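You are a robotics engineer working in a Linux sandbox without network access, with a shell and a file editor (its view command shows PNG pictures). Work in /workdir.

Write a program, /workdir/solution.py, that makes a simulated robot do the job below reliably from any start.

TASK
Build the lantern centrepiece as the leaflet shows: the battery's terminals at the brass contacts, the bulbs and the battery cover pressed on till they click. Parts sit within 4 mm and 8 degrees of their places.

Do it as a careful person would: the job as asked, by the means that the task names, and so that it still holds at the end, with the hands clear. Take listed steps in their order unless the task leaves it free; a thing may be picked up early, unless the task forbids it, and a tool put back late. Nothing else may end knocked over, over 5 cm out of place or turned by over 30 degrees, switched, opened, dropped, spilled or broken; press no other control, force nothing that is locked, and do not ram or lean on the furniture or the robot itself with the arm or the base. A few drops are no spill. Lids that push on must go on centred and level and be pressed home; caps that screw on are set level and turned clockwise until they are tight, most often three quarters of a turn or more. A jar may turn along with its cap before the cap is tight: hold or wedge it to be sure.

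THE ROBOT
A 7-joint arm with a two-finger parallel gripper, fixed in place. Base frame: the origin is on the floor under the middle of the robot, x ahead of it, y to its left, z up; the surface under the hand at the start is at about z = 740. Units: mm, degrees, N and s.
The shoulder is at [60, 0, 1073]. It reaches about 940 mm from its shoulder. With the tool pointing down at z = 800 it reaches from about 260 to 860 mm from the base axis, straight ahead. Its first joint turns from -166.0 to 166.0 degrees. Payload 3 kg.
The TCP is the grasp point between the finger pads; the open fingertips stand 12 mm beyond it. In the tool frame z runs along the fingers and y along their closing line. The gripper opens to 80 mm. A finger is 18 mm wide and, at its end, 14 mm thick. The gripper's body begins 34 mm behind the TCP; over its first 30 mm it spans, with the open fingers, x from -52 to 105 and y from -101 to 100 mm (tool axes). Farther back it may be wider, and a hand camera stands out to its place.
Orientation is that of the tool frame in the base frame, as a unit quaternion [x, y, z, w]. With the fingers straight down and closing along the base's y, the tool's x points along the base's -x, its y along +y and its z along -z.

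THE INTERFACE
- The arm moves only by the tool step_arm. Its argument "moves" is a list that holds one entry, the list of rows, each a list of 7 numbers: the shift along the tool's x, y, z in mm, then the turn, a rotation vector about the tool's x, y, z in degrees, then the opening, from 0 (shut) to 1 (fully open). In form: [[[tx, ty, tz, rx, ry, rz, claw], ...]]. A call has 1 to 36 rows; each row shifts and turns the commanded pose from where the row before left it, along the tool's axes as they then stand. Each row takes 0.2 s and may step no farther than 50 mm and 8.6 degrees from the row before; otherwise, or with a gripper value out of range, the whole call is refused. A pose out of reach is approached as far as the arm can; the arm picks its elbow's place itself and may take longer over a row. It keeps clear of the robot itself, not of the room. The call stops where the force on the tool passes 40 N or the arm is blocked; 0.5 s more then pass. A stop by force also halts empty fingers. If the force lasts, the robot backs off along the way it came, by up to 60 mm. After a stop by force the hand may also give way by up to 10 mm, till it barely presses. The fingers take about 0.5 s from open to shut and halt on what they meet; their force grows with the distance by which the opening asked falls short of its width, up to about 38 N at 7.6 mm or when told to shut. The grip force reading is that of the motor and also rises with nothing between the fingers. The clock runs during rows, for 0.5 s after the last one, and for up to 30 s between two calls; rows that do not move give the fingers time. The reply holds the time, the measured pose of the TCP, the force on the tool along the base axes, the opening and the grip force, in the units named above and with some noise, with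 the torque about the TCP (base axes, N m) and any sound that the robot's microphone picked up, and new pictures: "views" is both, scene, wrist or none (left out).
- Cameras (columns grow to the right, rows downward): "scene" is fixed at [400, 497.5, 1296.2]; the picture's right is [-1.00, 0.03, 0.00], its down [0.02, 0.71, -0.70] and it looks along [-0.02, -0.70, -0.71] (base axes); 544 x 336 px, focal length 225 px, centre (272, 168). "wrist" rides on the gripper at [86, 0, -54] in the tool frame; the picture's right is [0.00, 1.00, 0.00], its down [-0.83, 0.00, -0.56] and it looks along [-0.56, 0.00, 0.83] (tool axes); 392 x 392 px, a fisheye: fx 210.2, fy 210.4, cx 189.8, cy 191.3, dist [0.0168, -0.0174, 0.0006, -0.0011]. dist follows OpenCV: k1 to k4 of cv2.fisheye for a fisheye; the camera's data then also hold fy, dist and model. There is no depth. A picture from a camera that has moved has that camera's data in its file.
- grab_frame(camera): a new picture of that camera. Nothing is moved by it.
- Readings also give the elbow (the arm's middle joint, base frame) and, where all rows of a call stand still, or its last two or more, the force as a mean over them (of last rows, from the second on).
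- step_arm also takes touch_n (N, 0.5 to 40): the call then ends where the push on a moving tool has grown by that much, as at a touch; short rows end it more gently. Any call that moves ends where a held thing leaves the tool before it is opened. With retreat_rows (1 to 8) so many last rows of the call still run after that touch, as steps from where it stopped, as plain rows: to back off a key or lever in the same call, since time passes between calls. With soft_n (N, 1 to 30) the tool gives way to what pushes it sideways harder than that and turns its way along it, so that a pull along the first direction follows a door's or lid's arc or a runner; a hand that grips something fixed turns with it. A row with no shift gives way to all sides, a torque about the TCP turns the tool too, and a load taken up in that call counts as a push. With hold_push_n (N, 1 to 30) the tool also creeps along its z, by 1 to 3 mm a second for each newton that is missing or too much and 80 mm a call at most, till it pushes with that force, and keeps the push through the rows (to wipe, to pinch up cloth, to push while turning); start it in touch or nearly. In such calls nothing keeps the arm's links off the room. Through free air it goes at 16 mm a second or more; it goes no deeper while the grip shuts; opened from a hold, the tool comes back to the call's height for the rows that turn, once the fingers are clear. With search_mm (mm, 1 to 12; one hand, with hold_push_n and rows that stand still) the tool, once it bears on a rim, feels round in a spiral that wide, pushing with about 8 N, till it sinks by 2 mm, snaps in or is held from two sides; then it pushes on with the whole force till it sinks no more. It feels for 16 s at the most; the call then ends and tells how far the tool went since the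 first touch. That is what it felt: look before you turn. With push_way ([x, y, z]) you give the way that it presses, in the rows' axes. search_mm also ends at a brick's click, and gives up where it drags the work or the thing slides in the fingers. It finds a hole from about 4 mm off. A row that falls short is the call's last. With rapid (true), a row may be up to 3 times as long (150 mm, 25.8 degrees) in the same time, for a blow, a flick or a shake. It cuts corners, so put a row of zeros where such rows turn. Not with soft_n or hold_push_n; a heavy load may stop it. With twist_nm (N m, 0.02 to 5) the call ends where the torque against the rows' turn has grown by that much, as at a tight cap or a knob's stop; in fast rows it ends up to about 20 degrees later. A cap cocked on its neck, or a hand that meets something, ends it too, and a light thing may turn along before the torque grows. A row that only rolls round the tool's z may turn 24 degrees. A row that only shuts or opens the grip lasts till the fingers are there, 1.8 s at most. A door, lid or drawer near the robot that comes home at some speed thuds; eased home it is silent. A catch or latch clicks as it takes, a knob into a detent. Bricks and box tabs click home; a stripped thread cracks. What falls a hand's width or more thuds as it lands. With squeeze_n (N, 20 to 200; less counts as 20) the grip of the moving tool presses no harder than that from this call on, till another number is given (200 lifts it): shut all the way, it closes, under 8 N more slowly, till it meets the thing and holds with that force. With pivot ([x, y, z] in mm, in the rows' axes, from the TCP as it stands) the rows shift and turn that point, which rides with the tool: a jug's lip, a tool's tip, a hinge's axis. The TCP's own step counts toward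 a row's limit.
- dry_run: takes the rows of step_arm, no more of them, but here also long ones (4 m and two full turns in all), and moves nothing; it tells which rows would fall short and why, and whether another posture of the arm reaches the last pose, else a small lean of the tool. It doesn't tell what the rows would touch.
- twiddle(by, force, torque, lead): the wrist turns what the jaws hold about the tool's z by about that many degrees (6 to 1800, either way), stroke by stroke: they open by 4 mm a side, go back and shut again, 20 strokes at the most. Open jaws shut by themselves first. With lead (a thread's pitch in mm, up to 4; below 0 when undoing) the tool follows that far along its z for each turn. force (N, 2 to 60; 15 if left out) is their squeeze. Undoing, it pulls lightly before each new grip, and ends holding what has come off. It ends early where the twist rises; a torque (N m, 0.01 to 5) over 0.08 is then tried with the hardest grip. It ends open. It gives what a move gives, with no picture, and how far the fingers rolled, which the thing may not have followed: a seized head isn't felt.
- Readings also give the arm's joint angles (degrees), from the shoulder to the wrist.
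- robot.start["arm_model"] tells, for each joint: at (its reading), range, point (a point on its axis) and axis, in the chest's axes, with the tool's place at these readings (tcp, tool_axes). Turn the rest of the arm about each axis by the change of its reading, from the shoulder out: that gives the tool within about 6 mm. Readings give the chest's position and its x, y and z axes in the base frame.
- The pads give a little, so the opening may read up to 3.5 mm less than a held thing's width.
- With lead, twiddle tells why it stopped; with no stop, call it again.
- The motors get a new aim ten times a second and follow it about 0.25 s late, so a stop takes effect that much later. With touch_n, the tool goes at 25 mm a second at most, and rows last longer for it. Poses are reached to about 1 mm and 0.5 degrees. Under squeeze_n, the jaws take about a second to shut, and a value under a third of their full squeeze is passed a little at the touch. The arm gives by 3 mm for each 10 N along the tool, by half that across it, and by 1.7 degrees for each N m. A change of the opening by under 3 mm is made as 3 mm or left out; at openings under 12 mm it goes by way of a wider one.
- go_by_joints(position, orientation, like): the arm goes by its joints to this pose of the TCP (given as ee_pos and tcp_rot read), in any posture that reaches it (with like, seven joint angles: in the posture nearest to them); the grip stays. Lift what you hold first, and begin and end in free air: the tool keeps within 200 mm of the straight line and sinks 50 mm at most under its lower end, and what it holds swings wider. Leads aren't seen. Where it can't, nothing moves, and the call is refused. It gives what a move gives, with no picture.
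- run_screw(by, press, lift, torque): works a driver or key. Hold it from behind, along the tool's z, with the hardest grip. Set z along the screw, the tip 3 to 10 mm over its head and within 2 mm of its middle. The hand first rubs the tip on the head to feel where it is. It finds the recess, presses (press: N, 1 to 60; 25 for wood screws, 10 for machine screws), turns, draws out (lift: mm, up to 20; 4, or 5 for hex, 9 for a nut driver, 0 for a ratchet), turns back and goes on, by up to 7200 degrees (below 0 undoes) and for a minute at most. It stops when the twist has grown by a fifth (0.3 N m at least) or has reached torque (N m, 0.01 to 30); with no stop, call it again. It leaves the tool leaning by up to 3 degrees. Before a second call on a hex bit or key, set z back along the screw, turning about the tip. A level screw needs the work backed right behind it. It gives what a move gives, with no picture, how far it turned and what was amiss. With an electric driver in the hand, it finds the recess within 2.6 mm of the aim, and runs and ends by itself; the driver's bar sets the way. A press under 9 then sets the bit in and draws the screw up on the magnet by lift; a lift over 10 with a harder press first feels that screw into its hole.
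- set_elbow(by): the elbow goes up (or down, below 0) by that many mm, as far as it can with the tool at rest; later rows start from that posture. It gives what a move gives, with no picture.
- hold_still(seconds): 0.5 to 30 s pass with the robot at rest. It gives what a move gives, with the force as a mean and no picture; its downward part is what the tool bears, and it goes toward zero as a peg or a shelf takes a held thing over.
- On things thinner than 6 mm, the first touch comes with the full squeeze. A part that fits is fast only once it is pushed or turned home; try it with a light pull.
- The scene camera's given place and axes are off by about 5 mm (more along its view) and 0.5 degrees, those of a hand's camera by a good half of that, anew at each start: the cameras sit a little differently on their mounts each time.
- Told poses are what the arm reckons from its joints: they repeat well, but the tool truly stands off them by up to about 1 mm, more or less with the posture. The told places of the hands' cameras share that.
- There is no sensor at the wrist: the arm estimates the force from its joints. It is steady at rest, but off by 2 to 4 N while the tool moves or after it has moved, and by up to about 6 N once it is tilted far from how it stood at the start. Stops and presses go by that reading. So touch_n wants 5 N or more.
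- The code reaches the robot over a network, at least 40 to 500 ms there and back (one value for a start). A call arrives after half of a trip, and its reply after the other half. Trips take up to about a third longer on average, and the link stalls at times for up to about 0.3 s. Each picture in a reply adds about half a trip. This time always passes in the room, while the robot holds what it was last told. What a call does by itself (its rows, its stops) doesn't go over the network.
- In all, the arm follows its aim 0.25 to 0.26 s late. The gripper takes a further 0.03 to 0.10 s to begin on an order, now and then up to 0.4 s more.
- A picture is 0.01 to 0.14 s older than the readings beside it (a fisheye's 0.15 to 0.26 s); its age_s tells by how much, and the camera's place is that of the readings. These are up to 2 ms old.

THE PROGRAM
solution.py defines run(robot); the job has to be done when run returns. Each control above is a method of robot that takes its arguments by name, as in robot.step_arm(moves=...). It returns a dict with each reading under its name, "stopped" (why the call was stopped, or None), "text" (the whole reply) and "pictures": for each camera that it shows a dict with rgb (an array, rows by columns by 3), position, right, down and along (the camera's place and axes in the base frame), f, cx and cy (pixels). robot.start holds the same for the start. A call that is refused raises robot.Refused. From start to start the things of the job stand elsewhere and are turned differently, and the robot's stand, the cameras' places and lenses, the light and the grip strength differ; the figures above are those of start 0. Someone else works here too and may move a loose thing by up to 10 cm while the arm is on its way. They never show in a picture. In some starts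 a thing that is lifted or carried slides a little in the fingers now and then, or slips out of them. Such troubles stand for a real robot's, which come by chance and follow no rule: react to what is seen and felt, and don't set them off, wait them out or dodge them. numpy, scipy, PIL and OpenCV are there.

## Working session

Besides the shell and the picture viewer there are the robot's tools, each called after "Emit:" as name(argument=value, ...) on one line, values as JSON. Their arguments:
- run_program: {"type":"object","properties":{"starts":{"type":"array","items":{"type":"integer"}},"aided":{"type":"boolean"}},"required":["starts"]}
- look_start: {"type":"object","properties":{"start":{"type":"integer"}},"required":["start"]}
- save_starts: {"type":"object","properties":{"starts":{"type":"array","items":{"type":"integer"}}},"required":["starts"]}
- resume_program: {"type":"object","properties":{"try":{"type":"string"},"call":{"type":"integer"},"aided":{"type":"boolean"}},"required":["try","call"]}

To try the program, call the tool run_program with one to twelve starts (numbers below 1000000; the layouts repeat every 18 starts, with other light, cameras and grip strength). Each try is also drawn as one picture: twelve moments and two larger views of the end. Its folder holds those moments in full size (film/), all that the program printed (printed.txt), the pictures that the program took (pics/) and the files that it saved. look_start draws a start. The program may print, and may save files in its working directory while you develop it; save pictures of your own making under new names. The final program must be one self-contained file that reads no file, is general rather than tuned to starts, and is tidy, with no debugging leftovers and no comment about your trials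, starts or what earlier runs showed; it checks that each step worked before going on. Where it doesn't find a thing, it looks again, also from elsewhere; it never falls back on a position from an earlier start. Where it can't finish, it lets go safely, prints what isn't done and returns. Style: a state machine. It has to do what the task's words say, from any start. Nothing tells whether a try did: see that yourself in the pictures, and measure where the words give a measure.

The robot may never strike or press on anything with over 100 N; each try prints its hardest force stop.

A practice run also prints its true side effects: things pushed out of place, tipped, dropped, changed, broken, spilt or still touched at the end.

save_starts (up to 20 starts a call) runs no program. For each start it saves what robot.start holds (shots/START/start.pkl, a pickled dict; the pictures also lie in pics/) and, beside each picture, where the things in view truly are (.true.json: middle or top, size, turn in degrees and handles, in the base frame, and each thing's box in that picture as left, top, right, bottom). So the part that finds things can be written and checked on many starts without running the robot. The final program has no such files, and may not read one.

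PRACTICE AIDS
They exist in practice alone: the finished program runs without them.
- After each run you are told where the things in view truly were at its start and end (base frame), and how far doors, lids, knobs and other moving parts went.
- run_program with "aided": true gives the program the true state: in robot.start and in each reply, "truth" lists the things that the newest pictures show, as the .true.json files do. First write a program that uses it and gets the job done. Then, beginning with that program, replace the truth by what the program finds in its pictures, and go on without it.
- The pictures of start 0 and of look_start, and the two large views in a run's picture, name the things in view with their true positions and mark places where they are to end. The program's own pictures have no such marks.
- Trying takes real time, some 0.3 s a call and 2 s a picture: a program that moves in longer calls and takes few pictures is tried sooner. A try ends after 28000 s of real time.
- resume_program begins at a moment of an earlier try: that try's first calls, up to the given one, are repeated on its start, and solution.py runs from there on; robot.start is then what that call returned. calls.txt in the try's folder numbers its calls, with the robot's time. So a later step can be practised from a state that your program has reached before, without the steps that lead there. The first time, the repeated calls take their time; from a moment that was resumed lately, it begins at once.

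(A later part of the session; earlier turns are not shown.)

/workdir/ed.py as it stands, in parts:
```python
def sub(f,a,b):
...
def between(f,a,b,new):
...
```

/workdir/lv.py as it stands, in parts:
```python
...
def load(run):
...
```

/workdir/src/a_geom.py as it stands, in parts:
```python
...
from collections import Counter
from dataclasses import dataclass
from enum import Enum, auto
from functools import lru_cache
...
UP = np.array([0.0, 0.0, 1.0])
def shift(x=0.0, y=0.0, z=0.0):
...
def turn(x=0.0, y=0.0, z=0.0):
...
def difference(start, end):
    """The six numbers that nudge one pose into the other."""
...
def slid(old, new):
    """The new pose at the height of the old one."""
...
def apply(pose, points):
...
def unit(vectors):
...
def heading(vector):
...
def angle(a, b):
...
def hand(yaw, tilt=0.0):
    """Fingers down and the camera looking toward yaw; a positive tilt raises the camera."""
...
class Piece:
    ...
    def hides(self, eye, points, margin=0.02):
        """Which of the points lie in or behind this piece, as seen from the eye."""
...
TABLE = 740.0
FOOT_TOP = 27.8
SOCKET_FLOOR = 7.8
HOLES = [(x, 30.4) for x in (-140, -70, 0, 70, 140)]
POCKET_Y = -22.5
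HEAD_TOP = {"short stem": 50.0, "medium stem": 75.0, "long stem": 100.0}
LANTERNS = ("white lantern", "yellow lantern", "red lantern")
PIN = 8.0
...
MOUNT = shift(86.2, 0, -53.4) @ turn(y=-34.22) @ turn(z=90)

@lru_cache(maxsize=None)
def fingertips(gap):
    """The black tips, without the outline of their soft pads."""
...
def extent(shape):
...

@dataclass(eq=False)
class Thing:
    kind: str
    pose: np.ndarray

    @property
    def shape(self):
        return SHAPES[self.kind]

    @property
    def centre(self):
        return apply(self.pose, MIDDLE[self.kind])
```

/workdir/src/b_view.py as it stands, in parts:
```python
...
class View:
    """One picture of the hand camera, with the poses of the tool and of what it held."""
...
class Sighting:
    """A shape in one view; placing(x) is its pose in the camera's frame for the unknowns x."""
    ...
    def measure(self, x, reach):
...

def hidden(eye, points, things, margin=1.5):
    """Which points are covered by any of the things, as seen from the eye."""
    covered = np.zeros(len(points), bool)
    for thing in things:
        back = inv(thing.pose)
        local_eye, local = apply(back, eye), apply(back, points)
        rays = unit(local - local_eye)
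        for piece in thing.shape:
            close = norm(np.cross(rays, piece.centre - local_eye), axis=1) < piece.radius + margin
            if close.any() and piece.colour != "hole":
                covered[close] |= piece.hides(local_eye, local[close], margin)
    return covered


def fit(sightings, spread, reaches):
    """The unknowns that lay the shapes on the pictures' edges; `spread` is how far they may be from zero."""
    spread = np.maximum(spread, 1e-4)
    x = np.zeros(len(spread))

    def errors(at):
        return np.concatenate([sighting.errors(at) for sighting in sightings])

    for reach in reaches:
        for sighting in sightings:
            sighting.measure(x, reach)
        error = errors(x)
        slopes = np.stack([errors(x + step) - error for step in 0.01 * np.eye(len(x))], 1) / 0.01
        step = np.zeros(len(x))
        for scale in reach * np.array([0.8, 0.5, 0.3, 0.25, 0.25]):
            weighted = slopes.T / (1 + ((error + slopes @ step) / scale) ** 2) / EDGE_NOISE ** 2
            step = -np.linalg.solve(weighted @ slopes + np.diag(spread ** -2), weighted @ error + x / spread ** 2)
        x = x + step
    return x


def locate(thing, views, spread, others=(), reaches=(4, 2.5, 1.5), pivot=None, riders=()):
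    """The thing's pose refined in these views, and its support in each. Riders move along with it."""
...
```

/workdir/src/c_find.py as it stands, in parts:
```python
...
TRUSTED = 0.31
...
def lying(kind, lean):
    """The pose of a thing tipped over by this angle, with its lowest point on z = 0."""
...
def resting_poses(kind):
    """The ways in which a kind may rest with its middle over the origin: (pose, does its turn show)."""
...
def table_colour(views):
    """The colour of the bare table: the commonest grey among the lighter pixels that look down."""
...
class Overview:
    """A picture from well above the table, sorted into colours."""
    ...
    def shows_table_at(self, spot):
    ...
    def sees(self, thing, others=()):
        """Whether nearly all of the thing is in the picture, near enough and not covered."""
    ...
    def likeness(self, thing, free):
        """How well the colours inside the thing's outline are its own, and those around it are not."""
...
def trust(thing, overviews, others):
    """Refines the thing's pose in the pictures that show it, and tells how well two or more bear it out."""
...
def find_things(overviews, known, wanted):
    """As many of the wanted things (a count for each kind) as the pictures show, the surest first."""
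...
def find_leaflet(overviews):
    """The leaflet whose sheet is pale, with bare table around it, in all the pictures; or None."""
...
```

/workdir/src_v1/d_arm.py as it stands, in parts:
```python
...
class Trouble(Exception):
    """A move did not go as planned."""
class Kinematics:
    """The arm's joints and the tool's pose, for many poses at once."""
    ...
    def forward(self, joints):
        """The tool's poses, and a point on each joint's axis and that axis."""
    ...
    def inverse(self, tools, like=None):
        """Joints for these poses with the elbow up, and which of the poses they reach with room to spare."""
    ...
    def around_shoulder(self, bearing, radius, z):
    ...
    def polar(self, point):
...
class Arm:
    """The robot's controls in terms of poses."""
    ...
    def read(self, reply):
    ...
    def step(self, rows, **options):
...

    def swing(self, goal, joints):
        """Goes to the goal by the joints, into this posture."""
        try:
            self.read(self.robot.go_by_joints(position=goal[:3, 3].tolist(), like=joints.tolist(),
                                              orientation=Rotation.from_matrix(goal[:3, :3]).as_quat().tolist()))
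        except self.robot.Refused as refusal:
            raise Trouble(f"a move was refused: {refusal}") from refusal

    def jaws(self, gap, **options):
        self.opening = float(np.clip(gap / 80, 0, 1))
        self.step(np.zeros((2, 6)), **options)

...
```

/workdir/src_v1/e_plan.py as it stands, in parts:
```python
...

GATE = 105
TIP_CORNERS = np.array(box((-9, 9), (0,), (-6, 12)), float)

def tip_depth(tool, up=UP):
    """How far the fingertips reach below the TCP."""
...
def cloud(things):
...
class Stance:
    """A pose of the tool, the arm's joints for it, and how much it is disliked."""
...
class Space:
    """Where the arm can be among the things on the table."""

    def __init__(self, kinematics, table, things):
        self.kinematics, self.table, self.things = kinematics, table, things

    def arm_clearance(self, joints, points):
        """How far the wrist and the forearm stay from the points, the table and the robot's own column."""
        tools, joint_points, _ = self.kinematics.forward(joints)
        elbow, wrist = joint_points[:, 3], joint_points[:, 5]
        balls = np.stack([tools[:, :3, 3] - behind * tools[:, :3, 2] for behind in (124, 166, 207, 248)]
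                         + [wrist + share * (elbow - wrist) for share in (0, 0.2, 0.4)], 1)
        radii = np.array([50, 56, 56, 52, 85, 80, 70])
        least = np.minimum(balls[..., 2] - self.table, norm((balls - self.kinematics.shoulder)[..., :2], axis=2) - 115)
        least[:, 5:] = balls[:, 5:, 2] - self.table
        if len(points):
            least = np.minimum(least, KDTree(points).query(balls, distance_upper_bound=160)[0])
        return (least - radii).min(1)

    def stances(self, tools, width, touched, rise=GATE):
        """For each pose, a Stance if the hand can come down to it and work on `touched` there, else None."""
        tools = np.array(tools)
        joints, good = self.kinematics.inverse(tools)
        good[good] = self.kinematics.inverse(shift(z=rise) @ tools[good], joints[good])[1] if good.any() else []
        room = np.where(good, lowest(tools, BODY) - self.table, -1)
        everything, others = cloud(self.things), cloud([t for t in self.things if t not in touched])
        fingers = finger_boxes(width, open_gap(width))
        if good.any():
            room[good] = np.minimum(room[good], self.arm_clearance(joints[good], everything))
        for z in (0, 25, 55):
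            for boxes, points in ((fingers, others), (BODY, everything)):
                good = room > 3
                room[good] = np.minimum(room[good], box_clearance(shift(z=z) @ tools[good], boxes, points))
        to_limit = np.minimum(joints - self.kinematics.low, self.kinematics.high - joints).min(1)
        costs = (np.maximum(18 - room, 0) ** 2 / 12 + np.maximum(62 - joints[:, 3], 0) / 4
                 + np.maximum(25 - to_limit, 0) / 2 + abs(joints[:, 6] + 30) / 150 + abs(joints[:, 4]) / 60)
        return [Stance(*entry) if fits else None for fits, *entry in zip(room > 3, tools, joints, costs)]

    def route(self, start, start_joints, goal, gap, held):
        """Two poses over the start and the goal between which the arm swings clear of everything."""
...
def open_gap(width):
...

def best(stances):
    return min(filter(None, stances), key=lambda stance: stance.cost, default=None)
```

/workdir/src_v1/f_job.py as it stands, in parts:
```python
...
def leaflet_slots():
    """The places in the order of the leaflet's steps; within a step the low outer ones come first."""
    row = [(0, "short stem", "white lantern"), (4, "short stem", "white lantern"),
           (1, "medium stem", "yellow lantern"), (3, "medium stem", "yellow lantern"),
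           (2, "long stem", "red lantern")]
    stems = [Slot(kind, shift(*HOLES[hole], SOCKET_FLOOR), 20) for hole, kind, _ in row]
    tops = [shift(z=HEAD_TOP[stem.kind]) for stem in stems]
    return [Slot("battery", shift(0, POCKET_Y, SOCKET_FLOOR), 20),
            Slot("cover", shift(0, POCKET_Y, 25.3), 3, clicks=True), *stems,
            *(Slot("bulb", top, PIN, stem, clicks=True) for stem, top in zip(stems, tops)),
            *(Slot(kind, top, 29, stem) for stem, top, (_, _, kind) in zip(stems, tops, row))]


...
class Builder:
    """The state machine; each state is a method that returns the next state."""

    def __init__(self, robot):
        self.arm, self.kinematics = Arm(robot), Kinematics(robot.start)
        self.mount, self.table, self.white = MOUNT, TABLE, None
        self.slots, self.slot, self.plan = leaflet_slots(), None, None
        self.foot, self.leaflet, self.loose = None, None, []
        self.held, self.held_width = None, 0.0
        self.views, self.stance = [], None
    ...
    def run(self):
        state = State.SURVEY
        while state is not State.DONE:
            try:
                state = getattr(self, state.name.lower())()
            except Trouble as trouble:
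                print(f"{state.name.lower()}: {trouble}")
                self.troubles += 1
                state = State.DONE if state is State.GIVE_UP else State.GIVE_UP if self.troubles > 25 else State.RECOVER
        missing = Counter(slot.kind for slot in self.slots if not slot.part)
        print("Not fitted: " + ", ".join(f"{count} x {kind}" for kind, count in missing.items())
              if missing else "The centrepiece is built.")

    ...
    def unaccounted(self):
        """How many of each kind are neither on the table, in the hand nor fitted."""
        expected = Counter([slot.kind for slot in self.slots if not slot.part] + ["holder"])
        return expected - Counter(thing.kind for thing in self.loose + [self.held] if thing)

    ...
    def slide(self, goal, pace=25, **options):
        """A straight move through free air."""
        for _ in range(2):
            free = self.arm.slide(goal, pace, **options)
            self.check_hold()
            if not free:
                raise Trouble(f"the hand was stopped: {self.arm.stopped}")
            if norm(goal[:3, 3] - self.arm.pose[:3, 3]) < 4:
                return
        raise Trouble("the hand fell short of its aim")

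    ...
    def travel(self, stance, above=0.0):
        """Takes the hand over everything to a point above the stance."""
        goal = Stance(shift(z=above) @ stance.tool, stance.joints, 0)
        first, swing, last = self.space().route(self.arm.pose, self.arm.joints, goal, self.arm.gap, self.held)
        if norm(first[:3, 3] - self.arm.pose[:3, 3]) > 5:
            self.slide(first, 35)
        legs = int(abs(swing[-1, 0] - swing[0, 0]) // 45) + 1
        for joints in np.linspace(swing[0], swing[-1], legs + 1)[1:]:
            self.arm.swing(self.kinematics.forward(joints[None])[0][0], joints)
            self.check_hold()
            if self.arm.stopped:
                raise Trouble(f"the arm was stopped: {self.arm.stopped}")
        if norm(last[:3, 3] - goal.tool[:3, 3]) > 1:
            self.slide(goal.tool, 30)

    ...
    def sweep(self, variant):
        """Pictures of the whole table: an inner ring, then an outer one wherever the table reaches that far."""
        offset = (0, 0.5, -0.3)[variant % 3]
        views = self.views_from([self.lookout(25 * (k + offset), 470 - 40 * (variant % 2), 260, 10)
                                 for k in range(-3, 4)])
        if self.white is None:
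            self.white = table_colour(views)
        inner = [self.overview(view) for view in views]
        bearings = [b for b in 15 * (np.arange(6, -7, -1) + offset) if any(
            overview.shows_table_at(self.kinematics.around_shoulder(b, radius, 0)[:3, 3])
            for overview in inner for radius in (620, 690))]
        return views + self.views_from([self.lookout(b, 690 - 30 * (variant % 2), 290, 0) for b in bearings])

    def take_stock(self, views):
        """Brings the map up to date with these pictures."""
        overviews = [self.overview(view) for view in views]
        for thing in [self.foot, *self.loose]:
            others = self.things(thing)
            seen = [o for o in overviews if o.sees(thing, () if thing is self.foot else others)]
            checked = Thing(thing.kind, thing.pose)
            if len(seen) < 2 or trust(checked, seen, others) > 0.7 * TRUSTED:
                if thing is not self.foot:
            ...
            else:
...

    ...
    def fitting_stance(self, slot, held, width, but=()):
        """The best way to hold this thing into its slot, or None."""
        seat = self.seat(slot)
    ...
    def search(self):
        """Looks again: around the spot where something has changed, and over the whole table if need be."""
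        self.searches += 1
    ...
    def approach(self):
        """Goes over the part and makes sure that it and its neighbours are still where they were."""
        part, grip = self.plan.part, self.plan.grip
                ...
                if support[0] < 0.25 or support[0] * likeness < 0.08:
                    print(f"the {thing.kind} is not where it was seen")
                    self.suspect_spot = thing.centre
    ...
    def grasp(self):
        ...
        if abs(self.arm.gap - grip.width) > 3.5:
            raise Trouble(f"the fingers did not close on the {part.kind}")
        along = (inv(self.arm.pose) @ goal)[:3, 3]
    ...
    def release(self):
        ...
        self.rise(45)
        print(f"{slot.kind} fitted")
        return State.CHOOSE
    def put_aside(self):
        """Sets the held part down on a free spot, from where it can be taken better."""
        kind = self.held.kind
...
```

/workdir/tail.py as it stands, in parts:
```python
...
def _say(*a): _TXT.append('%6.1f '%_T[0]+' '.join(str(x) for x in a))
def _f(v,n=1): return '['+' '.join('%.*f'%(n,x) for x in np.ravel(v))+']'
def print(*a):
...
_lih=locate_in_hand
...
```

```bash
cd /workdir; cat tail.py; cat t10.py; cat t15.py; cat lv.py; cat la.py lg.sh; ls runs shots | head -80
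```

```text
# ======== development logging ========
import pickle as _pk, time as _tm, traceback as _tb, builtins as _bi
_LOG=[]; _TXT=[]; _T=[0.0]; _N=[0]; _B=[None]
def _say(*a): _TXT.append('%6.1f '%_T[0]+' '.join(str(x) for x in a))
def _f(v,n=1): return '['+' '.join('%.*f'%(n,x) for x in np.ravel(v))+']'
def print(*a):
    _say('>>',*a)
    if not str(a[0]).endswith('fitted'): _bi.print('%d'%_T[0],*a)
_read=Arm.read
def _r(self,reply):
    _read(self,reply); _T[0]=reply['time_s']; _N[0]+=1
    h=[l for l in reply.get('text','').splitlines() if l.startswith('heard') or 'reach' in l]
    if self.stopped or h: _say('   !',self.stopped,h,_f(self.pose[:3,3]),'F',_f(self.force),'gap',self.gap)
    _LOG.append(('arm',_T[0],self.pose.copy(),self.force.copy(),self.gap,self.joints.copy(),self.stopped))
Arm.read=_r
_vi=View.__init__; _V=[]
def _v(self,*a,**k):
    _vi(self,*a,**k); self.idx=len(_V); _V.append(self); self.t=_T[0]
View.__init__=_v
_loc=locate
def locate(thing,views,spread,others=(),*a,**k):
    pose,s=_loc(thing,views,spread,others,*a,**k)
    import sys; who=sys._getframe(1).f_code.co_name
    if who not in('trust',):
        _say('   loc',who,thing.kind,[v.idx for v in views],_f(difference(thing.pose,pose),2),'sup',_f(s,2))
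        _LOG.append(('loc',_T[0],who,thing.kind,thing.pose.copy(),pose,[v.idx for v in views],s,[(o.kind,o.pose.copy()) for o in others]))
    return pose,s
_lih=locate_in_hand
def locate_in_hand(held,views,*a,**k):
    pose,s=_lih(held,views,*a,**k)
    _say('   hold',held.kind,[v.idx for v in views],_f(difference(held.pose,pose),2),'sup %.2f'%s,'gap',views[-1].gap)
    _LOG.append(('hold',_T[0],held.kind,held.pose.copy(),pose,[v.idx for v in views],s))
    return pose,s
def _wrap(name):
    f=getattr(Builder,name)
    def g(self):
        _say(name.upper(),'call',_N[0],self.slot.kind if self.slot else ''); c=_tm.process_time(); r=f(self)
        if name=='choose' and r is State.APPROACH:
            p=self.plan; _say('   plan',p.part.kind,_f(p.part.centre,0),'cost %.0f'%p.cost,'tilt %.0f'%(angle(p.stance.tool[:3,2],-UP)*np.sign(p.stance.tool[2,0])),'aside' if p.aside else '')
        if name in('calibrate','search'):
            _say('   map',' '.join('%s%s'%(t.kind,_f(t.centre,0)) for t in self.things()),'missing',dict(self.unaccounted()))
        _LOG.append(('state',_T[0],name,[(t.kind,t.pose.copy()) for t in self.things()],self.held and (self.held.kind,self.held.pose.copy())))
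        if _tm.process_time()-c>3: _say('   cpu %.0f'%(_tm.process_time()-c))
        return r
    setattr(Builder,name,g)
for _s in State:
    if _s is not State.DONE: _wrap(_s.name.lower())
def run(robot):
    b=Builder(robot)
    try: b.run()
    except Exception:
        _say(_tb.format_exc()); _bi.print(_tb.format_exc()[-700:])
    finally:
        open('log.txt','w').write('\n'.join(_TXT)+'\n')
        _pk.dump(dict(log=_LOG,mount=b.mount,table=b.table,white=b.white,views=[dict(v.__dict__,image=v.image.astype(np.uint8),held=v.held and (v.held.kind,v.held.pose)) for v in _V]),open('log.pkl','wb'))
from dev import *
class R: pass
def setup(s):
    r=R(); r.start=pickle.load(open(f'shots/{s-18}/start.pkl','rb')); b=Builder(r); b.table=739.3; b.mount=pickle.load(open('v/cal.pkl','rb'))[s]
    try: W=pickle.load(open(f'v/world{s}.pkl','rb'))
    except FileNotFoundError:
        V=survey(s,b.mount); b.white=table_colour(V[1:7]); OV=[b.overview(v) for v in V]; L=find_leaflet(OV[1:13]); T=[t for t in truth(s) if t.kind!='leaflet']
        for t in T: t.pose=shift(z=-.7)@t.pose
        b.leaflet=L; b.foot=[t for t in T if t.kind=='foot'][0]; b.loose=[t for t in T if t.kind!='foot']
        b.loose+=find_things(OV,b.things(),b.unaccounted()); W=[(t.kind,t.pose) for t in b.things()]; pickle.dump(W,open(f'v/world{s}.pkl','wb'))
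    W=[Thing(*w) for w in W]; b.foot,b.leaflet,b.loose=W[0],W[1],W[2:]
    return b
def tilt(T): return round(angle(T[:3,2],-UP)*np.sign(T[2,0]))
def one(s):
    b=setup(s); out=[]; t0=time.time()
    for _ in range(30):
        st=b.choose()
        if st is not State.APPROACH: break
        p=b.plan; b.loose.remove(p.part)
        if p.aside:
            out.append('ASIDE %s r%d t%d c%d'%(p.part.kind,b.kinematics.polar(p.part.centre)[1],tilt(p.stance.tool),p.cost)); sp=b.free_spots()[0]
            b.loose.append(Thing(p.part.kind,shift(*sp)@turn(z=heading(sp)+150)@resting_poses(p.part.kind)[-1 if p.part.kind=='bulb' else 0][0])); continue
        f=b.fitting_stance(b.slot,Thing(p.part.kind,inv(p.grip.pose)),p.grip.width)
        b.slot.part=Thing(b.slot.kind,b.seat(b.slot)); out.append('%s:%d/%d'%(b.slot.kind[:2]+b.slot.kind[-1],tilt(p.stance.tool),tilt(f.tool))+('!%d'%p.cost if p.cost>12 else ''))
    print(s,st.name,'%ds'%(time.time()-t0),' '.join(out),flush=True)
if __name__=='__main__':
    from multiprocessing import Pool
    Pool(2).map(one,range(18,36),1)
from lv import *
class R: pass
def restore(run,t):
    D=load(run); s=int(run.split('start')[1]); r=R(); r.start=pickle.load(open(f'shots/{s%18}/start.pkl','rb')); b=Builder(r); b.table=D['table']; b.mount=D['mount']; b.white=D['white']
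    st=[e for e in D['log'] if e[0]=='state' and e[1]<=t][-1]; W=[Thing(*w) for w in st[3]]; b.foot,b.leaflet=W[:2]; b.held=st[4] and Thing(*st[4])
    b.loose=[]
    for w in W[2:]:
        sl=[q for q in b.slots if q.kind==w.kind and not q.part and (not q.on or q.on.part) and norm(b.seat(q)[:3,3]-w.pose[:3,3])<6]
        if sl: sl[0].part=w
        else: b.loose.append(w)
    a=[e for e in D['log'] if e[0]=='arm' and e[1]<=t][-1]; b.arm.pose,b.arm.gap,b.arm.joints=a[2],a[4],a[5]; b.held_width=a[4]
    b.slot=next((q for q in b.slots if not q.part),None)
    return b,D
if __name__=='__main__':
  for run,t in (('011_start3',481.2),('011_start17',366.2)):
    b,D=restore(run,t); st=b.fitting_stance(b.slot,b.held,b.held_width); goal=Stance(shift(z=b.slot.entry+45)@st.tool,st.joints,0)
    f,sw,l=b.space().route(b.arm.pose,b.arm.joints,goal,b.arm.gap,b.held); T=b.kinematics.forward(sw)[0]
    print(np.hstack([sw,T[:,:3,3]])[::3].round(0))
"""python3 lv.py RUN view-indices... : draws the logged fits in those views"""
from dev import *
def load(run):
    D=pickle.load(open(glob.glob('runs/%s*'%run)[0]+'/log.pkl','rb')); V=[]
    for d in D['views']:
        v=View.__new__(View); v.__dict__.update(d); v.image=v.image.astype(np.float32); v.held=v.held and Thing(*v.held); V.append(v)
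    D['V']=V; return D
def fits(D,i):
    v=D['V'][i]
    for e in D['log']:
        if e[0]=='loc' and e[6][-1]==i: yield e[2],Thing(e[3],e[5]),[Thing(*o) for o in e[8]]+([v.held] if v.held else [])
        if e[0]=='hold' and e[5][-1]==i: yield 'hold',Thing(e[2],v.tool@e[4]),[]
def picture(D,i,size=500,box=None,only=None):
    v=D['V'][i]; b=inv(v.camera); S=[]
    for who,t,oth in fits(D,i):
        if only and only not in t.kind: continue
        s=Sighting(v,t.shape,lambda x,t=t:b@t.pose,oth); s.measure(None,1.5); S.append(s)
    if not S: im=cv2.resize(v.image,(size,size)).astype(np.uint8)
    else: im=draw(v,S,size=size,box=box)
    cv2.putText(im,str(i),(4,16),0,.55,(255,255,0),2); return im
if __name__=='__main__':
    D=load(sys.argv[1]); A=sys.argv[2:]; ims=[]
    for a in A:
        a=a.split(':'); ims.append(picture(D,int(a[0]),500 if len(A)<=6 else 380,box=None if len(a)>1 else (196,196,196),only=a[1] if len(a)>1 else None))
    sheet(ims,3 if len(A)<=6 else 4)
from dev import *
D=pickle.load(open(glob.glob('runs/%s*'%sys.argv[1])[0]+'/log.pkl','rb'))
for e in D['log']:
    if e[0]=='arm' and float(sys.argv[2])<=e[1]<=float(sys.argv[3]): print('%.1f'%e[1],e[2][:3,3].round(1),'tilt %.1f yaw %.1f'%(angle(e[2][:3,2],-UP)*np.sign(e[2][2,0]),heading(e[2][:3,1])-90),'F',e[3],'gap',e[4],'STOP' if e[6] else '', e[5].round(0) if len(sys.argv)>4 else '')
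#!/bin/sh
# lg.sh RUN from to : log excerpt
awk -v a=$2 -v b=$3 '$1+0>=a && $1+0<=b' runs/$1/log.txt | sed -e 's/: the force on the tool changed by as much as was asked; the commanded pose now lies on the row.s line, as far along as the tool got \[\]//' -e 's/  */ /g' -e 's/-0\.00 /0 /g; s/ 0\.00/ 0/g; s/-0\.00\]/0]/' | cut -c1-${4:-170}
runs:
002_start1
003_start0
004_start0
005_start0
006_start0
007_start0
008_start18
008_start19
008_start20
008_start21
008_start22
008_start23
009_start24
009_start25
009_start26
009_start27
009_start28
009_start29
009_start30
009_start31
009_start32
009_start33
009_start34
009_start35
010_start0
011_start1
011_start17
011_start2
011_start3
011_start4
011_start5

shots:
0
1
10
11
12
13
14
15
16
17
2
3
4
5
6
7
8
9
```

View /workdir/start0/pics/000_scene.png

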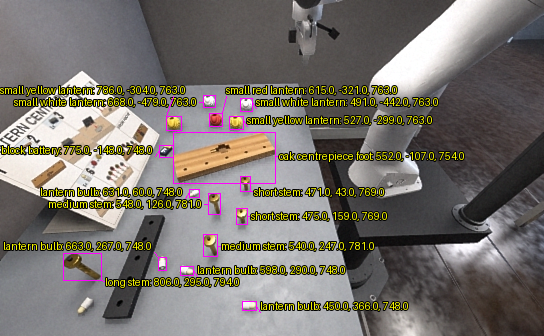

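```bash
cd /workdir; ./lg.sh 011_start2 0 420 150 | head -150; cat dev.py
```

```text
 0.0 SURVEY call 1 
 71.6 loc find_leaflet leaflet [1, 2, 3, 4, 5, 9, 10, 11, 12, 13, 14, 15] [-5.14 1.09 4.19 0 0 -0.44] sup [0.03 0.19 0.37 0.66 0.57 0.64 0.77 0.83 0.4
 71.6 cpu 3
 71.6 CALIBRATE call 36 
 96.2 map foot[465 116 753] leaflet[919 57 877] yellow lantern[675 -136 762] yellow lantern[525 -28 763] red lantern[600 -54 762] white lantern[649 -2
 96.2 cpu 30
 96.2 CHOOSE call 45 
 96.2 plan battery [726 18 747] cost 1 tilt -0 
 96.2 APPROACH call 45 battery
 134.1 loc approach battery [20] [0.43 0.14 0.27 0 0 -0.42] sup [0.90]
 134.1 loc approach cover [20] [0.28 1.08 0.01 0 0 -0.25] sup [0.85]
 137.8 loc approach battery [20, 21] [0.16 0.13 0.59 0 0 0.32] sup [0.88 0.74]
 137.8 GRASP call 49 battery
 151.0 hold battery [22] [-0.13 0.03 -1.29 0.05 -0.35 0.03] sup 0.72 gap 25.2
 151.0 CARRY call 56 battery
 158.0 hold battery [23] [0.29 -0.02 -0.01 0.05 0.48 0.03] sup 0.85 gap 25.2
 158.0 loc carry foot [23] [0.03 0.15 0 0 0 0.01] sup [0.92]
 158.0 INSERT call 58 battery
 161.9 hold battery [24] [0.76 0.02 -0.54 0.03 0.09 0.02] sup 0.52 gap 25.2
 161.9 loc measure_slot foot [24] [-0.35 -0.09 0 0 0 0.04] sup [0.83]
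 168.3 RELEASE call 64 battery
 173.0 loc release battery [25] [0.00 0 0 0 0 0] sup [0.00]
 175.0 >> battery fitted
 175.0 CHOOSE call 68 battery
 175.0 plan medium stem [733 296 780] cost 0 tilt -0 aside
 175.0 APPROACH call 68 cover
 182.7 loc approach bulb [26] [-0.48 0.34 -0.08 0 0 -0.21] sup [0.68]
 182.7 loc approach cover [26] [-0.11 0.49 0.87 0 0 0.06] sup [0.88]
 182.7 loc approach bulb [26] [0.23 0.96 -0.05 0 0 2.74] sup [0.71]
 182.7 loc approach medium stem [26] [0.51 0.47 -0.28 0 0 -1.76] sup [0.84]
 182.7 loc approach short stem [26] [-0.35 0.31 -0.03 0 0 4.26] sup [0.76]
 182.7 loc approach bulb [26] [-0.69 0.44 -0.33 0 0 -0.62] sup [0.80]
 182.7 loc approach medium stem [26] [1.29 1.79 -0.50 0 0 2.91] sup [0.87]
 186.6 loc approach medium stem [26, 27] [-0.10 -0.17 0.52 0 0 0.19] sup [0.82 0.83]
 186.6 GRASP call 73 cover
 199.6 hold medium stem [28] [-0.37 -0.19 -1.08 0.07 -0.09 -0.04] sup 0.78 gap 26.5
 199.6 PUT_ASIDE call 80 cover
 207.8 ! stopped in row 10 [540.8 -155.8 808.5] F [0.9 0.4 0.2] gap 26.5
 212.6 >> medium stem put aside
 212.6 CHOOSE call 86 cover
 212.6 plan cover [745 191 750] cost 4 tilt 0 
 212.6 APPROACH call 86 cover
 218.5 loc approach cover [29] [-0.14 0.23 0.86 0 0 -0.06] sup [0.72]
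 218.5 loc approach short stem [29] [-0.30 0.32 0.30 0 0 -2.69] sup [0.89]
 222.2 loc approach cover [29, 30] [0.13 -0.16 0.88 0 0 0.03] sup [0.71 0.65]
 222.2 GRASP call 91 cover
 228.0 ! stopped in row 1: the force on the tool passed its limit at 40 N (the readings are from after the stop); the commanded pose is now the measur
 234.2 hold cover [31] [-1.28 0 -0.87 -0.03 -0.07 0.05] sup 0.80 gap 31.2
 234.2 CARRY call 98 cover
 239.6 hold cover [32] [0.01 -0.02 0.04 -0.04 0.21 0.07] sup 0.67 gap 31.2
 239.6 loc carry foot [32] [0.46 0.17 0 0 0 -0.01] sup [0.75]
 239.6 INSERT call 100 cover
 243.3 hold cover [33] [-0.01 -0.02 0.03 0.01 0.09 0.01] sup 0.54 gap 31.2
 243.3 loc measure_slot foot [33] [-0.12 -0.01 0 0 0 0] sup [0.81]
 249.4 ! stopped in row 4 [466.2 137.6 786.7] F [0.8 1.4 0.4] gap 31.2
 254.8 ! None ['heard: snap'] [466.6 137.0 785.3] F [-3.0 0.9 15.1] gap 31.2
 258.3 RELEASE call 113 cover
 263.1 loc release cover [34] [0.13 0.18 0.34 0 0 0] sup [0.87]
 265.1 >> cover fitted
 265.1 CHOOSE call 117 cover
 265.1 plan short stem [517 243 768] cost 0 tilt -0 
 265.1 APPROACH call 117 short stem
 271.1 loc approach bulb [35] [0.98 2.49 -0.05 0 0 0.90] sup [0.60]
 271.1 loc approach short stem [35] [0.22 0.49 -0.16 0 0 1.27] sup [0.86]
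 271.1 loc approach bulb [35] [0.18 0.81 -0.10 0 0 -0.52] sup [0.58]
 271.1 loc approach bulb [35] [-0.30 -0.03 -0.02 0 0 -0.25] sup [0.73]
 275.0 loc approach short stem [35, 36] [0.22 0.05 -0.27 0 0 0.32] sup [0.84 0.76]
 275.0 GRASP call 122 short stem
 287.7 hold short stem [37] [-0.54 -0.27 -0.05 0.24 -0.46 0.01] sup 0.77 gap 26.5
 287.7 CARRY call 129 short stem
 291.9 hold short stem [38] [0.00 -0.09 -0.02 0.09 -0.12 0.01] sup 0.85 gap 26.5
 291.9 loc carry foot [38] [0.04 0.27 0 0 0 -0.04] sup [0.88]
 291.9 INSERT call 131 short stem
 295.6 hold short stem [39] [0.31 -0.03 -0.10 0.05 0.20 0.01] sup 0.83 gap 26.5
 295.6 loc measure_slot foot [39] [0.09 -0.21 0 0 0 0.02] sup [0.80]
 304.6 RELEASE call 137 short stem
 311.0 loc release short stem [40] [0.03 -0.23 -0.17 0 0 0] sup [0.77]
 313.0 >> short stem fitted
 313.0 CHOOSE call 142 short stem
 313.0 plan short stem [676 282 768] cost 8 tilt 42 
 313.0 APPROACH call 142 short stem
 319.5 loc approach short stem [41] [-0.41 0.62 -0.42 0 0 -0.62] sup [0.82]
 319.5 loc approach bulb [41] [-1.16 -0.34 -0.25 0 0 -0.81] sup [0.70]
 323.2 loc approach short stem [41, 42] [0.01 0.08 -0.49 0 0 2.18] sup [0.83 0.67]
 323.2 GRASP call 147 short stem
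 336.2 hold short stem [43] [-0.63 0.07 -0.06 0.02 -0.73 0.01] sup 0.55 gap 26.5
 336.2 CARRY call 154 short stem
 341.8 hold short stem [44] [0.68 -0.31 0.96 0.10 1.11 0.10] sup 0.57 gap 26.5
 341.8 loc carry foot [44] [-0.27 -0.31 0 0 0 0.09] sup [0.97]
 341.8 INSERT call 156 short stem
 345.6 hold short stem [45] [-0.39 -0.12 -0.26 0.07 -0.20 0.05] sup 0.54 gap 26.5
 345.6 loc measure_slot foot [45] [0.00 -0.13 0 0 0 0] sup [0.96]
 354.7 ! stopped in row 18 [323.4 94.8 792.3] F [2.0 0.2 0.2] gap 26.5
 354.7 RELEASE call 162 short stem
 359.4 loc release short stem [46] [0.83 0.01 -1.99 0 0 0] sup [0.71]
 361.4 >> short stem fitted
 361.4 CHOOSE call 166 short stem
 361.4 plan medium stem [540 -156 781] cost 0 tilt -0 
 361.4 APPROACH call 166 medium stem
 367.6 loc approach yellow lantern [47] [0.25 -0.33 0.16 0 0 0.83] sup [0.91]
 367.6 loc approach yellow lantern [47] [0.35 -0.55 0.21 0 0 -1.48] sup [0.94]
 367.6 loc approach red lantern [47] [0.77 0.05 -0.09 0 0 -1.07] sup [0.89]
 367.6 loc approach white lantern [47] [0.33 -0.33 0.09 0 0 0.93] sup [0.88]
 367.6 loc approach white lantern [47] [0.38 0.12 0.11 0 0 0.47] sup [0.89]
 367.6 loc approach medium stem [47] [0.26 -0.11 -0.49 0 0 0.86] sup [0.83]
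 371.6 loc approach medium stem [47, 48] [-0.29 0.21 0.14 0 0 -0.83] sup [0.77 0.85]
 371.6 GRASP call 171 medium stem
 384.4 hold medium stem [49] [-0.88 0.72 -0.45 -0.58 -0.44 -0.02] sup 0.80 gap 26.5
 384.4 CARRY call 178 medium stem
 388.8 hold medium stem [50] [0.12 -0.05 -0.13 -0.05 0 -0.01] sup 0.87 gap 26.5
 388.8 loc carry foot [50] [0.21 0.37 0 0 0 -0.06] sup [0.90]
 388.8 INSERT call 180 medium stem
 392.6 hold medium stem [51] [0.34 -0.04 -0.07 -0.01 0.06 -0.01] sup 0.85 gap 26.5
 392.6 loc measure_slot foot [51] [-0.16 -0.03 0 0 0 0.04] sup [0.87]
 401.6 ! stopped in row 17 [532.3 80.4 817.6] F [-0.2 -0.4 2.3] gap 26.5
 401.6 RELEASE call 186 medium stem
 406.3 loc release medium stem [52] [0.12 0.16 0.28 0 0 0] sup [0.84]
 408.3 >> medium stem fitted
 408.3 CHOOSE call 190 medium stem
 408.3 plan medium stem [820 443 780] cost 10 tilt 42 
 408.3 APPROACH call 190 medium stem
 415.8 loc approach medium stem [53] [-0.26 0.68 -0.39 0 0 1.05] sup [0.90]
 419.6 loc approach medium stem [53, 54] [-0.59 -0.50 -0.45 0 0 -1.39] sup [0.73 0.58]
 419.6 GRASP call 195 medium stem
import glob,json,sys,time,pickle
import numpy as np, cv2
from PIL import Image
from prog import *
import prog
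np.set_printoptions(suppress=True,precision=2,linewidth=220)
def pic(f):
    d=json.load(open(f.replace('.png','.json'))); d['rgb']=np.array(Image.open(f).convert('RGB')); return d
def rundir(s): return glob.glob('runs/00[89]_start%d'%s)[0]
def survey(s,mount=MOUNT): return [View(pic(f),80,mount) for f in sorted(glob.glob(rundir(s)+'/pics/*wrist.png'))]
NAME={'oak centrepiece foot':'foot','block battery':'battery','battery cover':'cover','lantern bulb':'bulb','stem holder':'holder'}
def thing(t):
    k=NAME.get(t['name'],t['name'].replace('small ','')); c=np.array(t['centre'])
    if k=='bulb' and t['tilt']>45: return Thing(k,shift(c[0],c[1],748)@turn(z=t['yaw'])@turn(y=90)@shift(z=-14.5))
    if k=='leaflet': return Thing(k,shift(c[0],c[1],740)@turn(z=t['yaw'])@shift(y=-95))
    return Thing(k,shift(c[0],c[1],740)@turn(z=t['yaw']))
def truth(s): return [thing(t) for t in json.load(open(rundir(s)+'/data.json'))['truth']]
def draw(view,sightings,x=None,size=400,gamma=.7,box=None):
    uv=np.vstack([view.pixels(apply(s.placing(x),s.points)) for s in sightings])
    if len(uv)==0: return np.zeros((size,size,3),np.uint8)
    m=(uv.min(0)+uv.max(0))/2; h=max(25,np.abs(uv-m).max()*1.15)
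    if box: m,h=np.array(box[:2]),box[2]
    k=size/2/h
    im=cv2.warpAffine(view.image,np.array([[k,0,size/2-k*m[0]],[0,k,size/2-k*m[1]]]),(size,size),flags=cv2.INTER_CUBIC)
    im=(255*(im.clip(0,255)/255.)**gamma).astype(np.uint8)
    for s in sightings:
        p=view.pixels(apply(s.placing(x),s.points)); e=np.full(len(p),9.); e[s.clear]=abs(s.errors(x))
        for q,ee in zip((p-m)*k+size/2,e): cv2.circle(im,tuple(np.round(q).astype(int)),1,(0,255,0) if ee<.8 else (255,0,0) if ee<9 else (0,80,255),-1)
    return im
def show(t,view,others=(),**k):
    b=inv(view.camera); s=Sighting(view,t.shape,lambda x:b@t.pose,others); s.measure(None,1.5); return draw(view,[s],**k)
def sheet(ims,cols,f='v/a.png'):
    ims=list(ims); ims+= [ims[0]*0]*(-len(ims)%cols)
    Image.fromarray(np.vstack([np.hstack(ims[i:i+cols]) for i in range(0,len(ims),cols)])).save(f)
```

```bash
cd /workdir; for r in 011_start1 011_start4 011_start17; do echo == $r; cat runs/$r/printed.txt | cut -c1-200 | head -40; done; ls runs/011_start2 | head -20; python3 - <<'E'
import json
d=json.load(open('runs/008_start19/data.json'))
print(type(d), len(d), (d[0].keys() if isinstance(d,list) else d.keys()))
E
```

```text
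== 011_start1
128 the battery is not under the hand
697 Not fitted: 5 x bulb, 2 x white lantern, 2 x yellow lantern, 1 x red lantern
== 011_start4
395 short stem put aside
399 the short stem is not where it was seen
654 the bulb is not under the hand
772 the foot is not where it was seen
787 the foot is not where it was seen
801 the foot is not where it was seen
814 the foot is not where it was seen
827 the foot is not where it was seen
842 the foot is not where it was seen
855 the foot is not where it was seen
870 the foot is not where it was seen
884 the foot is not where it was seen
897 the foot is not where it was seen
911 the foot is not where it was seen
926 the foot is not where it was seen
927 Not fitted: 1 x bulb, 2 x white lantern, 2 x yellow lantern, 1 x red lantern
== 011_start17
367 carry: a move was refused: it found no way there; nothing moved
367 search: a move was refused: it found no way there; nothing moved
367 search: a move was refused: it found no way there; nothing moved
367 search: a move was refused: it found no way there; nothing moved
367 search: a move was refused: it found no way there; nothing moved
367 search: a move was refused: it found no way there; nothing moved
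367 search: a move was refused: it found no way there; nothing moved
367 search: a move was refused: it found no way there; nothing moved
367 search: a move was refused: it found no way there; nothing moved
367 search: a move was refused: it found no way there; nothing moved
367 search: a move was refused: it found no way there; nothing moved
367 search: a move was refused: it found no way there; nothing moved
367 search: a move was refused: it found no way there; nothing moved
367 search: a move was refused: it found no way there; nothing moved
367 search: a move was refused: it found no way there; nothing moved
367 Not fitted: 1 x medium stem, 1 x long stem, 5 x bulb, 2 x white lantern, 2 x yellow lantern, 1 x red lantern
calls.txt
film
film.png
log.pkl
log.txt
pics
printed.txt
solution.py
<class 'dict'> 2 dict_keys(['truth', 'log'])
```

```bash
cd /workdir; cat runs/01[01]*/log.txt | grep "loc release" | sed -e 's/.*loc release //' | awk '{k=$1; if($2!~/\[/)k=$1" "$2; s[k]=s[k]" "$NF} END{for(k in s)print k":"s[k]}' | tr -d '[]'; echo; cat runs/01[01]*/log.txt | grep -E "loc approach .*, [0-9]+\]" | sed -e 's/.*loc approach //' -e 's/\[[0-9, ]*\] \[.*sup//' | tr -d '[]' | awk '{r=$NF/$(NF-1); if(r<0.72)print $0, r}'; echo; cat runs/01[01]*/log.txt | grep -E "loc approach [a-z ]*\[[0-9]+\]" | tr -d '[]' | awk '$NF<0.45{print $4,$5,$NF}' | tr '\n' ';'
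```

```text
long stem: 0.84 0.85 0.87 0.79 0.66 0.68
battery: 0.00 0.00 0.00 0.00 0.00 0.00 0.00
yellow lantern: 0.70 0.73 0.65 0.48 0.80 0.67 0.67 0.59
white lantern: 0.71 0.73 0.67 0.72 0.64 0.70 0.67 0.63
bulb: 0.73 0.65 0.71 0.79 0.68 0.69 0.58 0.74 0.47 0.83 0.68 0.55 0.76 0.64 0.58 0.61 0.70 0.65 0.53 0.80 0.64 0.71 0.73 0.82
medium stem: 0.74 0.73 0.79 0.83 0.72 0.84 0.75 0.73 0.82 0.78 0.60 0.75 0.83
red lantern: 0.68 0.59 0.65 0.47
short stem: 0.64 0.73 0.73 0.81 0.74 0.68 0.77 0.71 0.73 0.76 0.75 0.88 0.77 0.83
cover: 0.58 0.75 0.78 0.87 0.59 0.63 0.81

battery  0.91 0.07 0.0769231
bulb  0.76 0.43 0.565789
bulb  0.75 0.47 0.626667
bulb  0.82 0.16 0.195122
red lantern  0.82 0.59 0.719512

short stem 0.33;
```

```bash
cd /workdir; python3 - <<'E'
from ed import *
# ---- view
between('b_view.py','def hidden(','def fit(','''def hidden(eye, points, things, margin=1.5):
    """Which points are covered by any of the things, as seen from the eye; holes let the view in."""
    covered = np.zeros(len(points), bool)
    for thing in things:
        back = inv(thing.pose)
        local_eye, local = apply(back, eye), apply(back, points)
        rays = unit(local - local_eye)
        behind = np.zeros(len(points), bool)
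        for piece in thing.shape:
            close = norm(np.cross(rays, piece.centre - local_eye), axis=1) < piece.radius + margin
            if close.any() and piece.colour != "hole":
                behind[close] |= piece.hides(local_eye, local[close], margin)
            elif close.any() and thing.kind == "foot":
                behind[close] &= ~piece.hides(local_eye, local[close], 0)
        covered |= behind
    return covered


''')
sub('b_view.py','''    """Which points are covered by any of the things, as seen from the eye; holes let the view in."""''','''    """Which points are covered by any of the things, as seen from the eye; the foot's holes are open."""''')
sub('b_view.py','''def locate_in_hand(''','''def edges_in_sight(thing, view, others):
    sighting = Sighting(view, thing.shape, lambda x: inv(view.camera) @ thing.pose, others)
    sighting.measure(None, 1)
    return len(sighting.points)


def locate_in_hand(''')
# ---- arm
between('d_arm.py','    def swing(','    def jaws(','''    def sink(self, by):
        """Lowers the commanded pose, however far the tool has given way from it."""
        self.step([[*-by / 2 * self.pose[2, :3], 0, 0, 0]] * 2)

    def swing(self, goal, joints):
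        """Goes to the goal by the joints, into this posture; tells whether the robot took the order."""
        try:
            self.read(self.robot.go_by_joints(position=goal[:3, 3].tolist(), like=joints.tolist(),
                                              orientation=Rotation.from_matrix(goal[:3, :3]).as_quat().tolist()))
        except self.robot.Refused:
            return False
        return True

''')
# ---- plan
sub('e_plan.py','GATE = 105\n','GATE = 112\nTIP_ROOM = 2.6\n')
between('e_plan.py','@dataclass\nclass Grip','@lru_cache(maxsize=None)\ndef skin','''@dataclass
class Grip:
    """The tool's pose in a thing's frame, the width held, and how much it is disliked for taking and for fitting."""
    pose: np.ndarray
    width: float
    cost: float
    fitting_cost: float = 0.0


def box_grips(floor, sides):
    """Grips on a flat thing from above, with the fingertips `floor` over its underside."""
    for (yaw, width, cost), half_turn, tilt in product(sides, (0, 180), (0, -10, 10, -20, 20, -30, 30, 40)):
        tool = hand(yaw + half_turn, tilt)
        yield Grip(shift(z=floor + tip_depth(tool)) @ tool, width, cost + abs(tilt) / 5)


def round_grips(thing, table):
    """Grips across the axis of a stem, bulb or lantern, standing or lying."""
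    stem, bulb = thing.kind in HEAD_TOP, thing.kind == "bulb"
    width = 27 if stem else 15.5 if bulb else 51

    def at_height(tool):
        return shift(z=HEAD_TOP[thing.kind] - 5 if stem else 1.8 + tip_depth(tool) if bulb else 23.5) @ tool

    def fitting_cost(tilt):
        """A raised camera does not see a stem's shank, and a hand from below cannot fit anything."""
        return np.inf if abs(tilt) > 95 else 10 if stem and tilt > 20 else 0

    if thing.pose[2, 2] > 0.8:
        for yaw, tilt in product(range(0, 360, 15), (0, 15, -15, 30, -30, 42, -42, 47, 52, -52)):
            tool = at_height(hand(yaw, tilt))
            yield Grip(tool, width, abs(tilt) / 6, fitting_cost(tilt))
            if abs(tilt) > 40 and not bulb:
                yield Grip(tool @ shift(z=-6), width, 8 + abs(tilt) / 6, np.inf)
        return
    upward = heading(thing.pose[2, :3])
    for half_turn, tilt in product((0, 180), (-45, -38, -53, -62, -75, -90, -110, -125, 60, 68, 78, 90, 110, 135)):
        tool = thing.pose @ at_height(hand(upward + half_turn, tilt))
        if tool[2, 2] < -0.4:
            tool[2, 3] = max(tool[2, 3], table + TIP_ROOM + tip_depth(tool))
            cost = abs(tilt + 45) / 6 if tilt < 0 else tilt / 12
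            yield Grip(inv(thing.pose) @ tool, width, cost, fitting_cost(tilt))
    if bulb:
        for half_turn, tilt in product((90, -90), (0, -15, -28, 15, 30, 45)):
            tool = shift(*thing.centre) @ hand(heading(thing.pose[:3, 2]) + half_turn, tilt)
            tool[2, 3] = table + TIP_ROOM + tip_depth(tool)
            yield Grip(inv(thing.pose) @ tool, 28, 6 + abs(tilt) / 10, np.inf)


def grips(thing, table):
    if thing.kind == "battery":
        return list(box_grips(8.5, [(0, 26, 0), (90, 47, 3)]))
    if thing.kind == "cover":
        return list(box_grips(9.5, [(0, 13.5, 0), (90, 31.5, 3)]))
    return list(round_grips(thing, table))


''')
sub('e_plan.py','''    """Where the arm can be among the things on the table."""

    def __init__(self, kinematics, table, things):
        self.kinematics, self.table, self.things = kinematics, table, things
''','''    """Where the arm can be among the things on the table; poses near the `shunned` ones are disliked."""

    def __init__(self, kinematics, table, things, shunned):
        self.kinematics, self.table, self.things, self.shunned = kinematics, table, things, shunned
''')
sub('e_plan.py','axis=2) - 115)','axis=2) - 65)')
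sub('e_plan.py','''        return [Stance(*entry)''','''        for tool in self.shunned:
            offsets = inv(tool) @ tools
            costs += 10 * ((norm(offsets[:, :3, 3], axis=1) < 30) & (np.einsum("nii->n", offsets) > 3.75))
        return [Stance(*entry)''')
sub('e_plan.py','''def best(stances):
    return min(filter(None, stances), key=lambda stance: stance.cost, default=None)
''','''def best(choices):
    return min(filter(None, choices), key=lambda choice: choice.cost, default=None)
''')
sub('a_geom.py','from dataclasses import dataclass\n','from dataclasses import dataclass, replace\n')
E
git mv 2>/dev/null; mv src/f_job.py v/f_job_old.py
cat > src/f_map.py <<'E'
# ---------------------------------------------------------------- the map

@dataclass(eq=False)
class Slot:
    """A place in the centrepiece: `seat` is its pose on the foot, `entry` the depth of the fit."""
    kind: str
    seat: np.ndarray
    entry: float
    stem: "Slot" = None
    needs_click: bool = False
    part: Thing = None
    clicked: bool = False
    tries: int = 0
    presses: int = 0

    @property
    def turns(self):
        return {"battery": [0], "cover": [0, 180]}.get(self.kind, range(0, 360, 15))

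    @property
    def round(self):
        return len(self.turns) > 2


def leaflet_slots():
    """The places in the order of the leaflet's steps; within a step the low outer ones come first."""
    row = [(0, "short stem", "white lantern"), (4, "short stem", "white lantern"),
           (1, "medium stem", "yellow lantern"), (3, "medium stem", "yellow lantern"),
           (2, "long stem", "red lantern")]
    stems = [Slot(kind, shift(*HOLES[hole], SOCKET_FLOOR), 20) for hole, kind, _ in row]
    tops = [stem.seat @ shift(z=HEAD_TOP[stem.kind]) for stem in stems]
    return [Slot("battery", shift(0, POCKET_Y, SOCKET_FLOOR), 20),
            Slot("cover", shift(0, POCKET_Y, 25.3), 3, needs_click=True), *stems,
            *(Slot("bulb", top, PIN, stem, needs_click=True) for stem, top in zip(stems, tops)),
            *(Slot(kind, top, 29, stem) for stem, top, (_, _, kind) in zip(stems, tops, row))]


class Bench:
    """What stands where on the table, what is in the hand, and what has been fitted."""

    def __init__(self):
        self.table, self.white = TABLE, None
        self.foot, self.leaflet, self.loose, self.held = None, None, [], None
        self.slots = leaflet_slots()
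        self.ground = np.zeros((0, 2))

    def fitted(self):
        return [slot.part for slot in self.slots if slot.part]

    def things(self, *but):
        everything = [self.foot, self.leaflet, *self.loose, *self.fitted()]
        return [thing for thing in everything if thing and thing not in but]

    def unaccounted(self):
        """How many of each kind are neither on the table, in the hand nor fitted."""
        expected = Counter([slot.kind for slot in self.slots if not slot.part] + ["holder"])
        return expected - Counter(thing.kind for thing in self.loose + [self.held] if thing)

    def seat(self, slot):
        return self.foot.pose @ slot.seat

    def right_at(self, slot):
        """The things that the fingers come close to when they work at this slot."""
        if slot.stem:
            return [other.part for other in self.slots if slot.stem in (other, other.stem)]
        return [self.foot] + self.fitted()[:2]

    def overview(self, view):
        return Overview(view, self.white, self.table)

    def move_foot(self, pose):
        change = slid(self.foot.pose, pose) @ inv(self.foot.pose)
        for thing in [self.foot, *self.fitted()]:
            thing.pose = change @ thing.pose

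    def follow_foot(self, views):
        """Corrects the foot's place by these pictures; tells whether it may still be near there."""
        others = self.things(self.foot)
        views = [view for view in views
                 if edges_in_sight(self.foot, view, others + [view.held] * bool(view.held)) > 40]
        if not views:
            return True
        riders = [slot.part for slot in self.slots[1:] if slot.part and not slot.stem]
        pose, shares = locate(self.foot, views, (0.5, 0.5, 0.6, 0, 0, 0.15), others, (3, 2, 1.5), riders=riders)
        if shares.mean() < 0.7:
            pushed = locate(self.foot, views, (8, 8, 0.3, 0, 0, 3), others, (12, 8, 5, 3, 2, 1.5), riders=riders)
            if pushed[1].mean() > shares.mean() + 0.12:
                pose, shares = pushed
        if shares.mean() > 0.35:
            self.move_foot(pose)
        return shares.mean() > 0.35

    def found_again(self, thing, overview):
        """The pose of a loose thing in a close picture, or None if it is not near its old place."""
        pose, shares = locate(thing, [overview.view], (3, 3, 0.7, 0, 0, 8), self.things(thing), (6, 4, 2.5, 1.5))
        if shares[0] > 0.25 and shares[0] * overview.likeness(Thing(thing.kind, pose), overview.shown) > 0.08:
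            return pose
        return None

    def take_stock(self, views):
        """Brings the map up to date with these pictures."""
        overviews = [self.overview(view) for view in views]
        if not self.follow_foot([overview.view for overview in overviews if overview.sees(self.foot)][:4]):
            for foot in find_things(overviews, [self.leaflet] * bool(self.leaflet), ["foot"]):
                self.move_foot(foot.pose)
        for thing in list(self.loose):
            others = self.things(thing)
            seen = [overview for overview in overviews if overview.sees(thing, others)]
            if len(seen) > 1 and trust(thing, seen, others) < 0.7 * TRUSTED:
                self.loose.remove(thing)
        if self.unaccounted():
            self.loose += find_things(overviews, self.things(), self.unaccounted())
        ground = np.vstack([self.ground, cloud(self.things())[:, :2]])
        self.ground = ground[ConvexHull(ground).vertices]

    def target(self, slot, views):
        """The slot's seat, measured on its stem if it has one; None if that stem is not there."""
        if not slot.stem:
            return self.seat(slot)
        stem = slot.stem.part
        pose, shares = locate(stem, views, (0.8, 0.8, 0.5, 0.5, 0.5, 0), self.things(stem), pivot=stem.pose[:3, 3])
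        return pose @ shift(z=HEAD_TOP[stem.kind]) if shares.max() > 0.2 else None

    def standing_proud(self, slot, views):
        """How far the slot's part stands over its seat, or None if the pictures do not show it there."""
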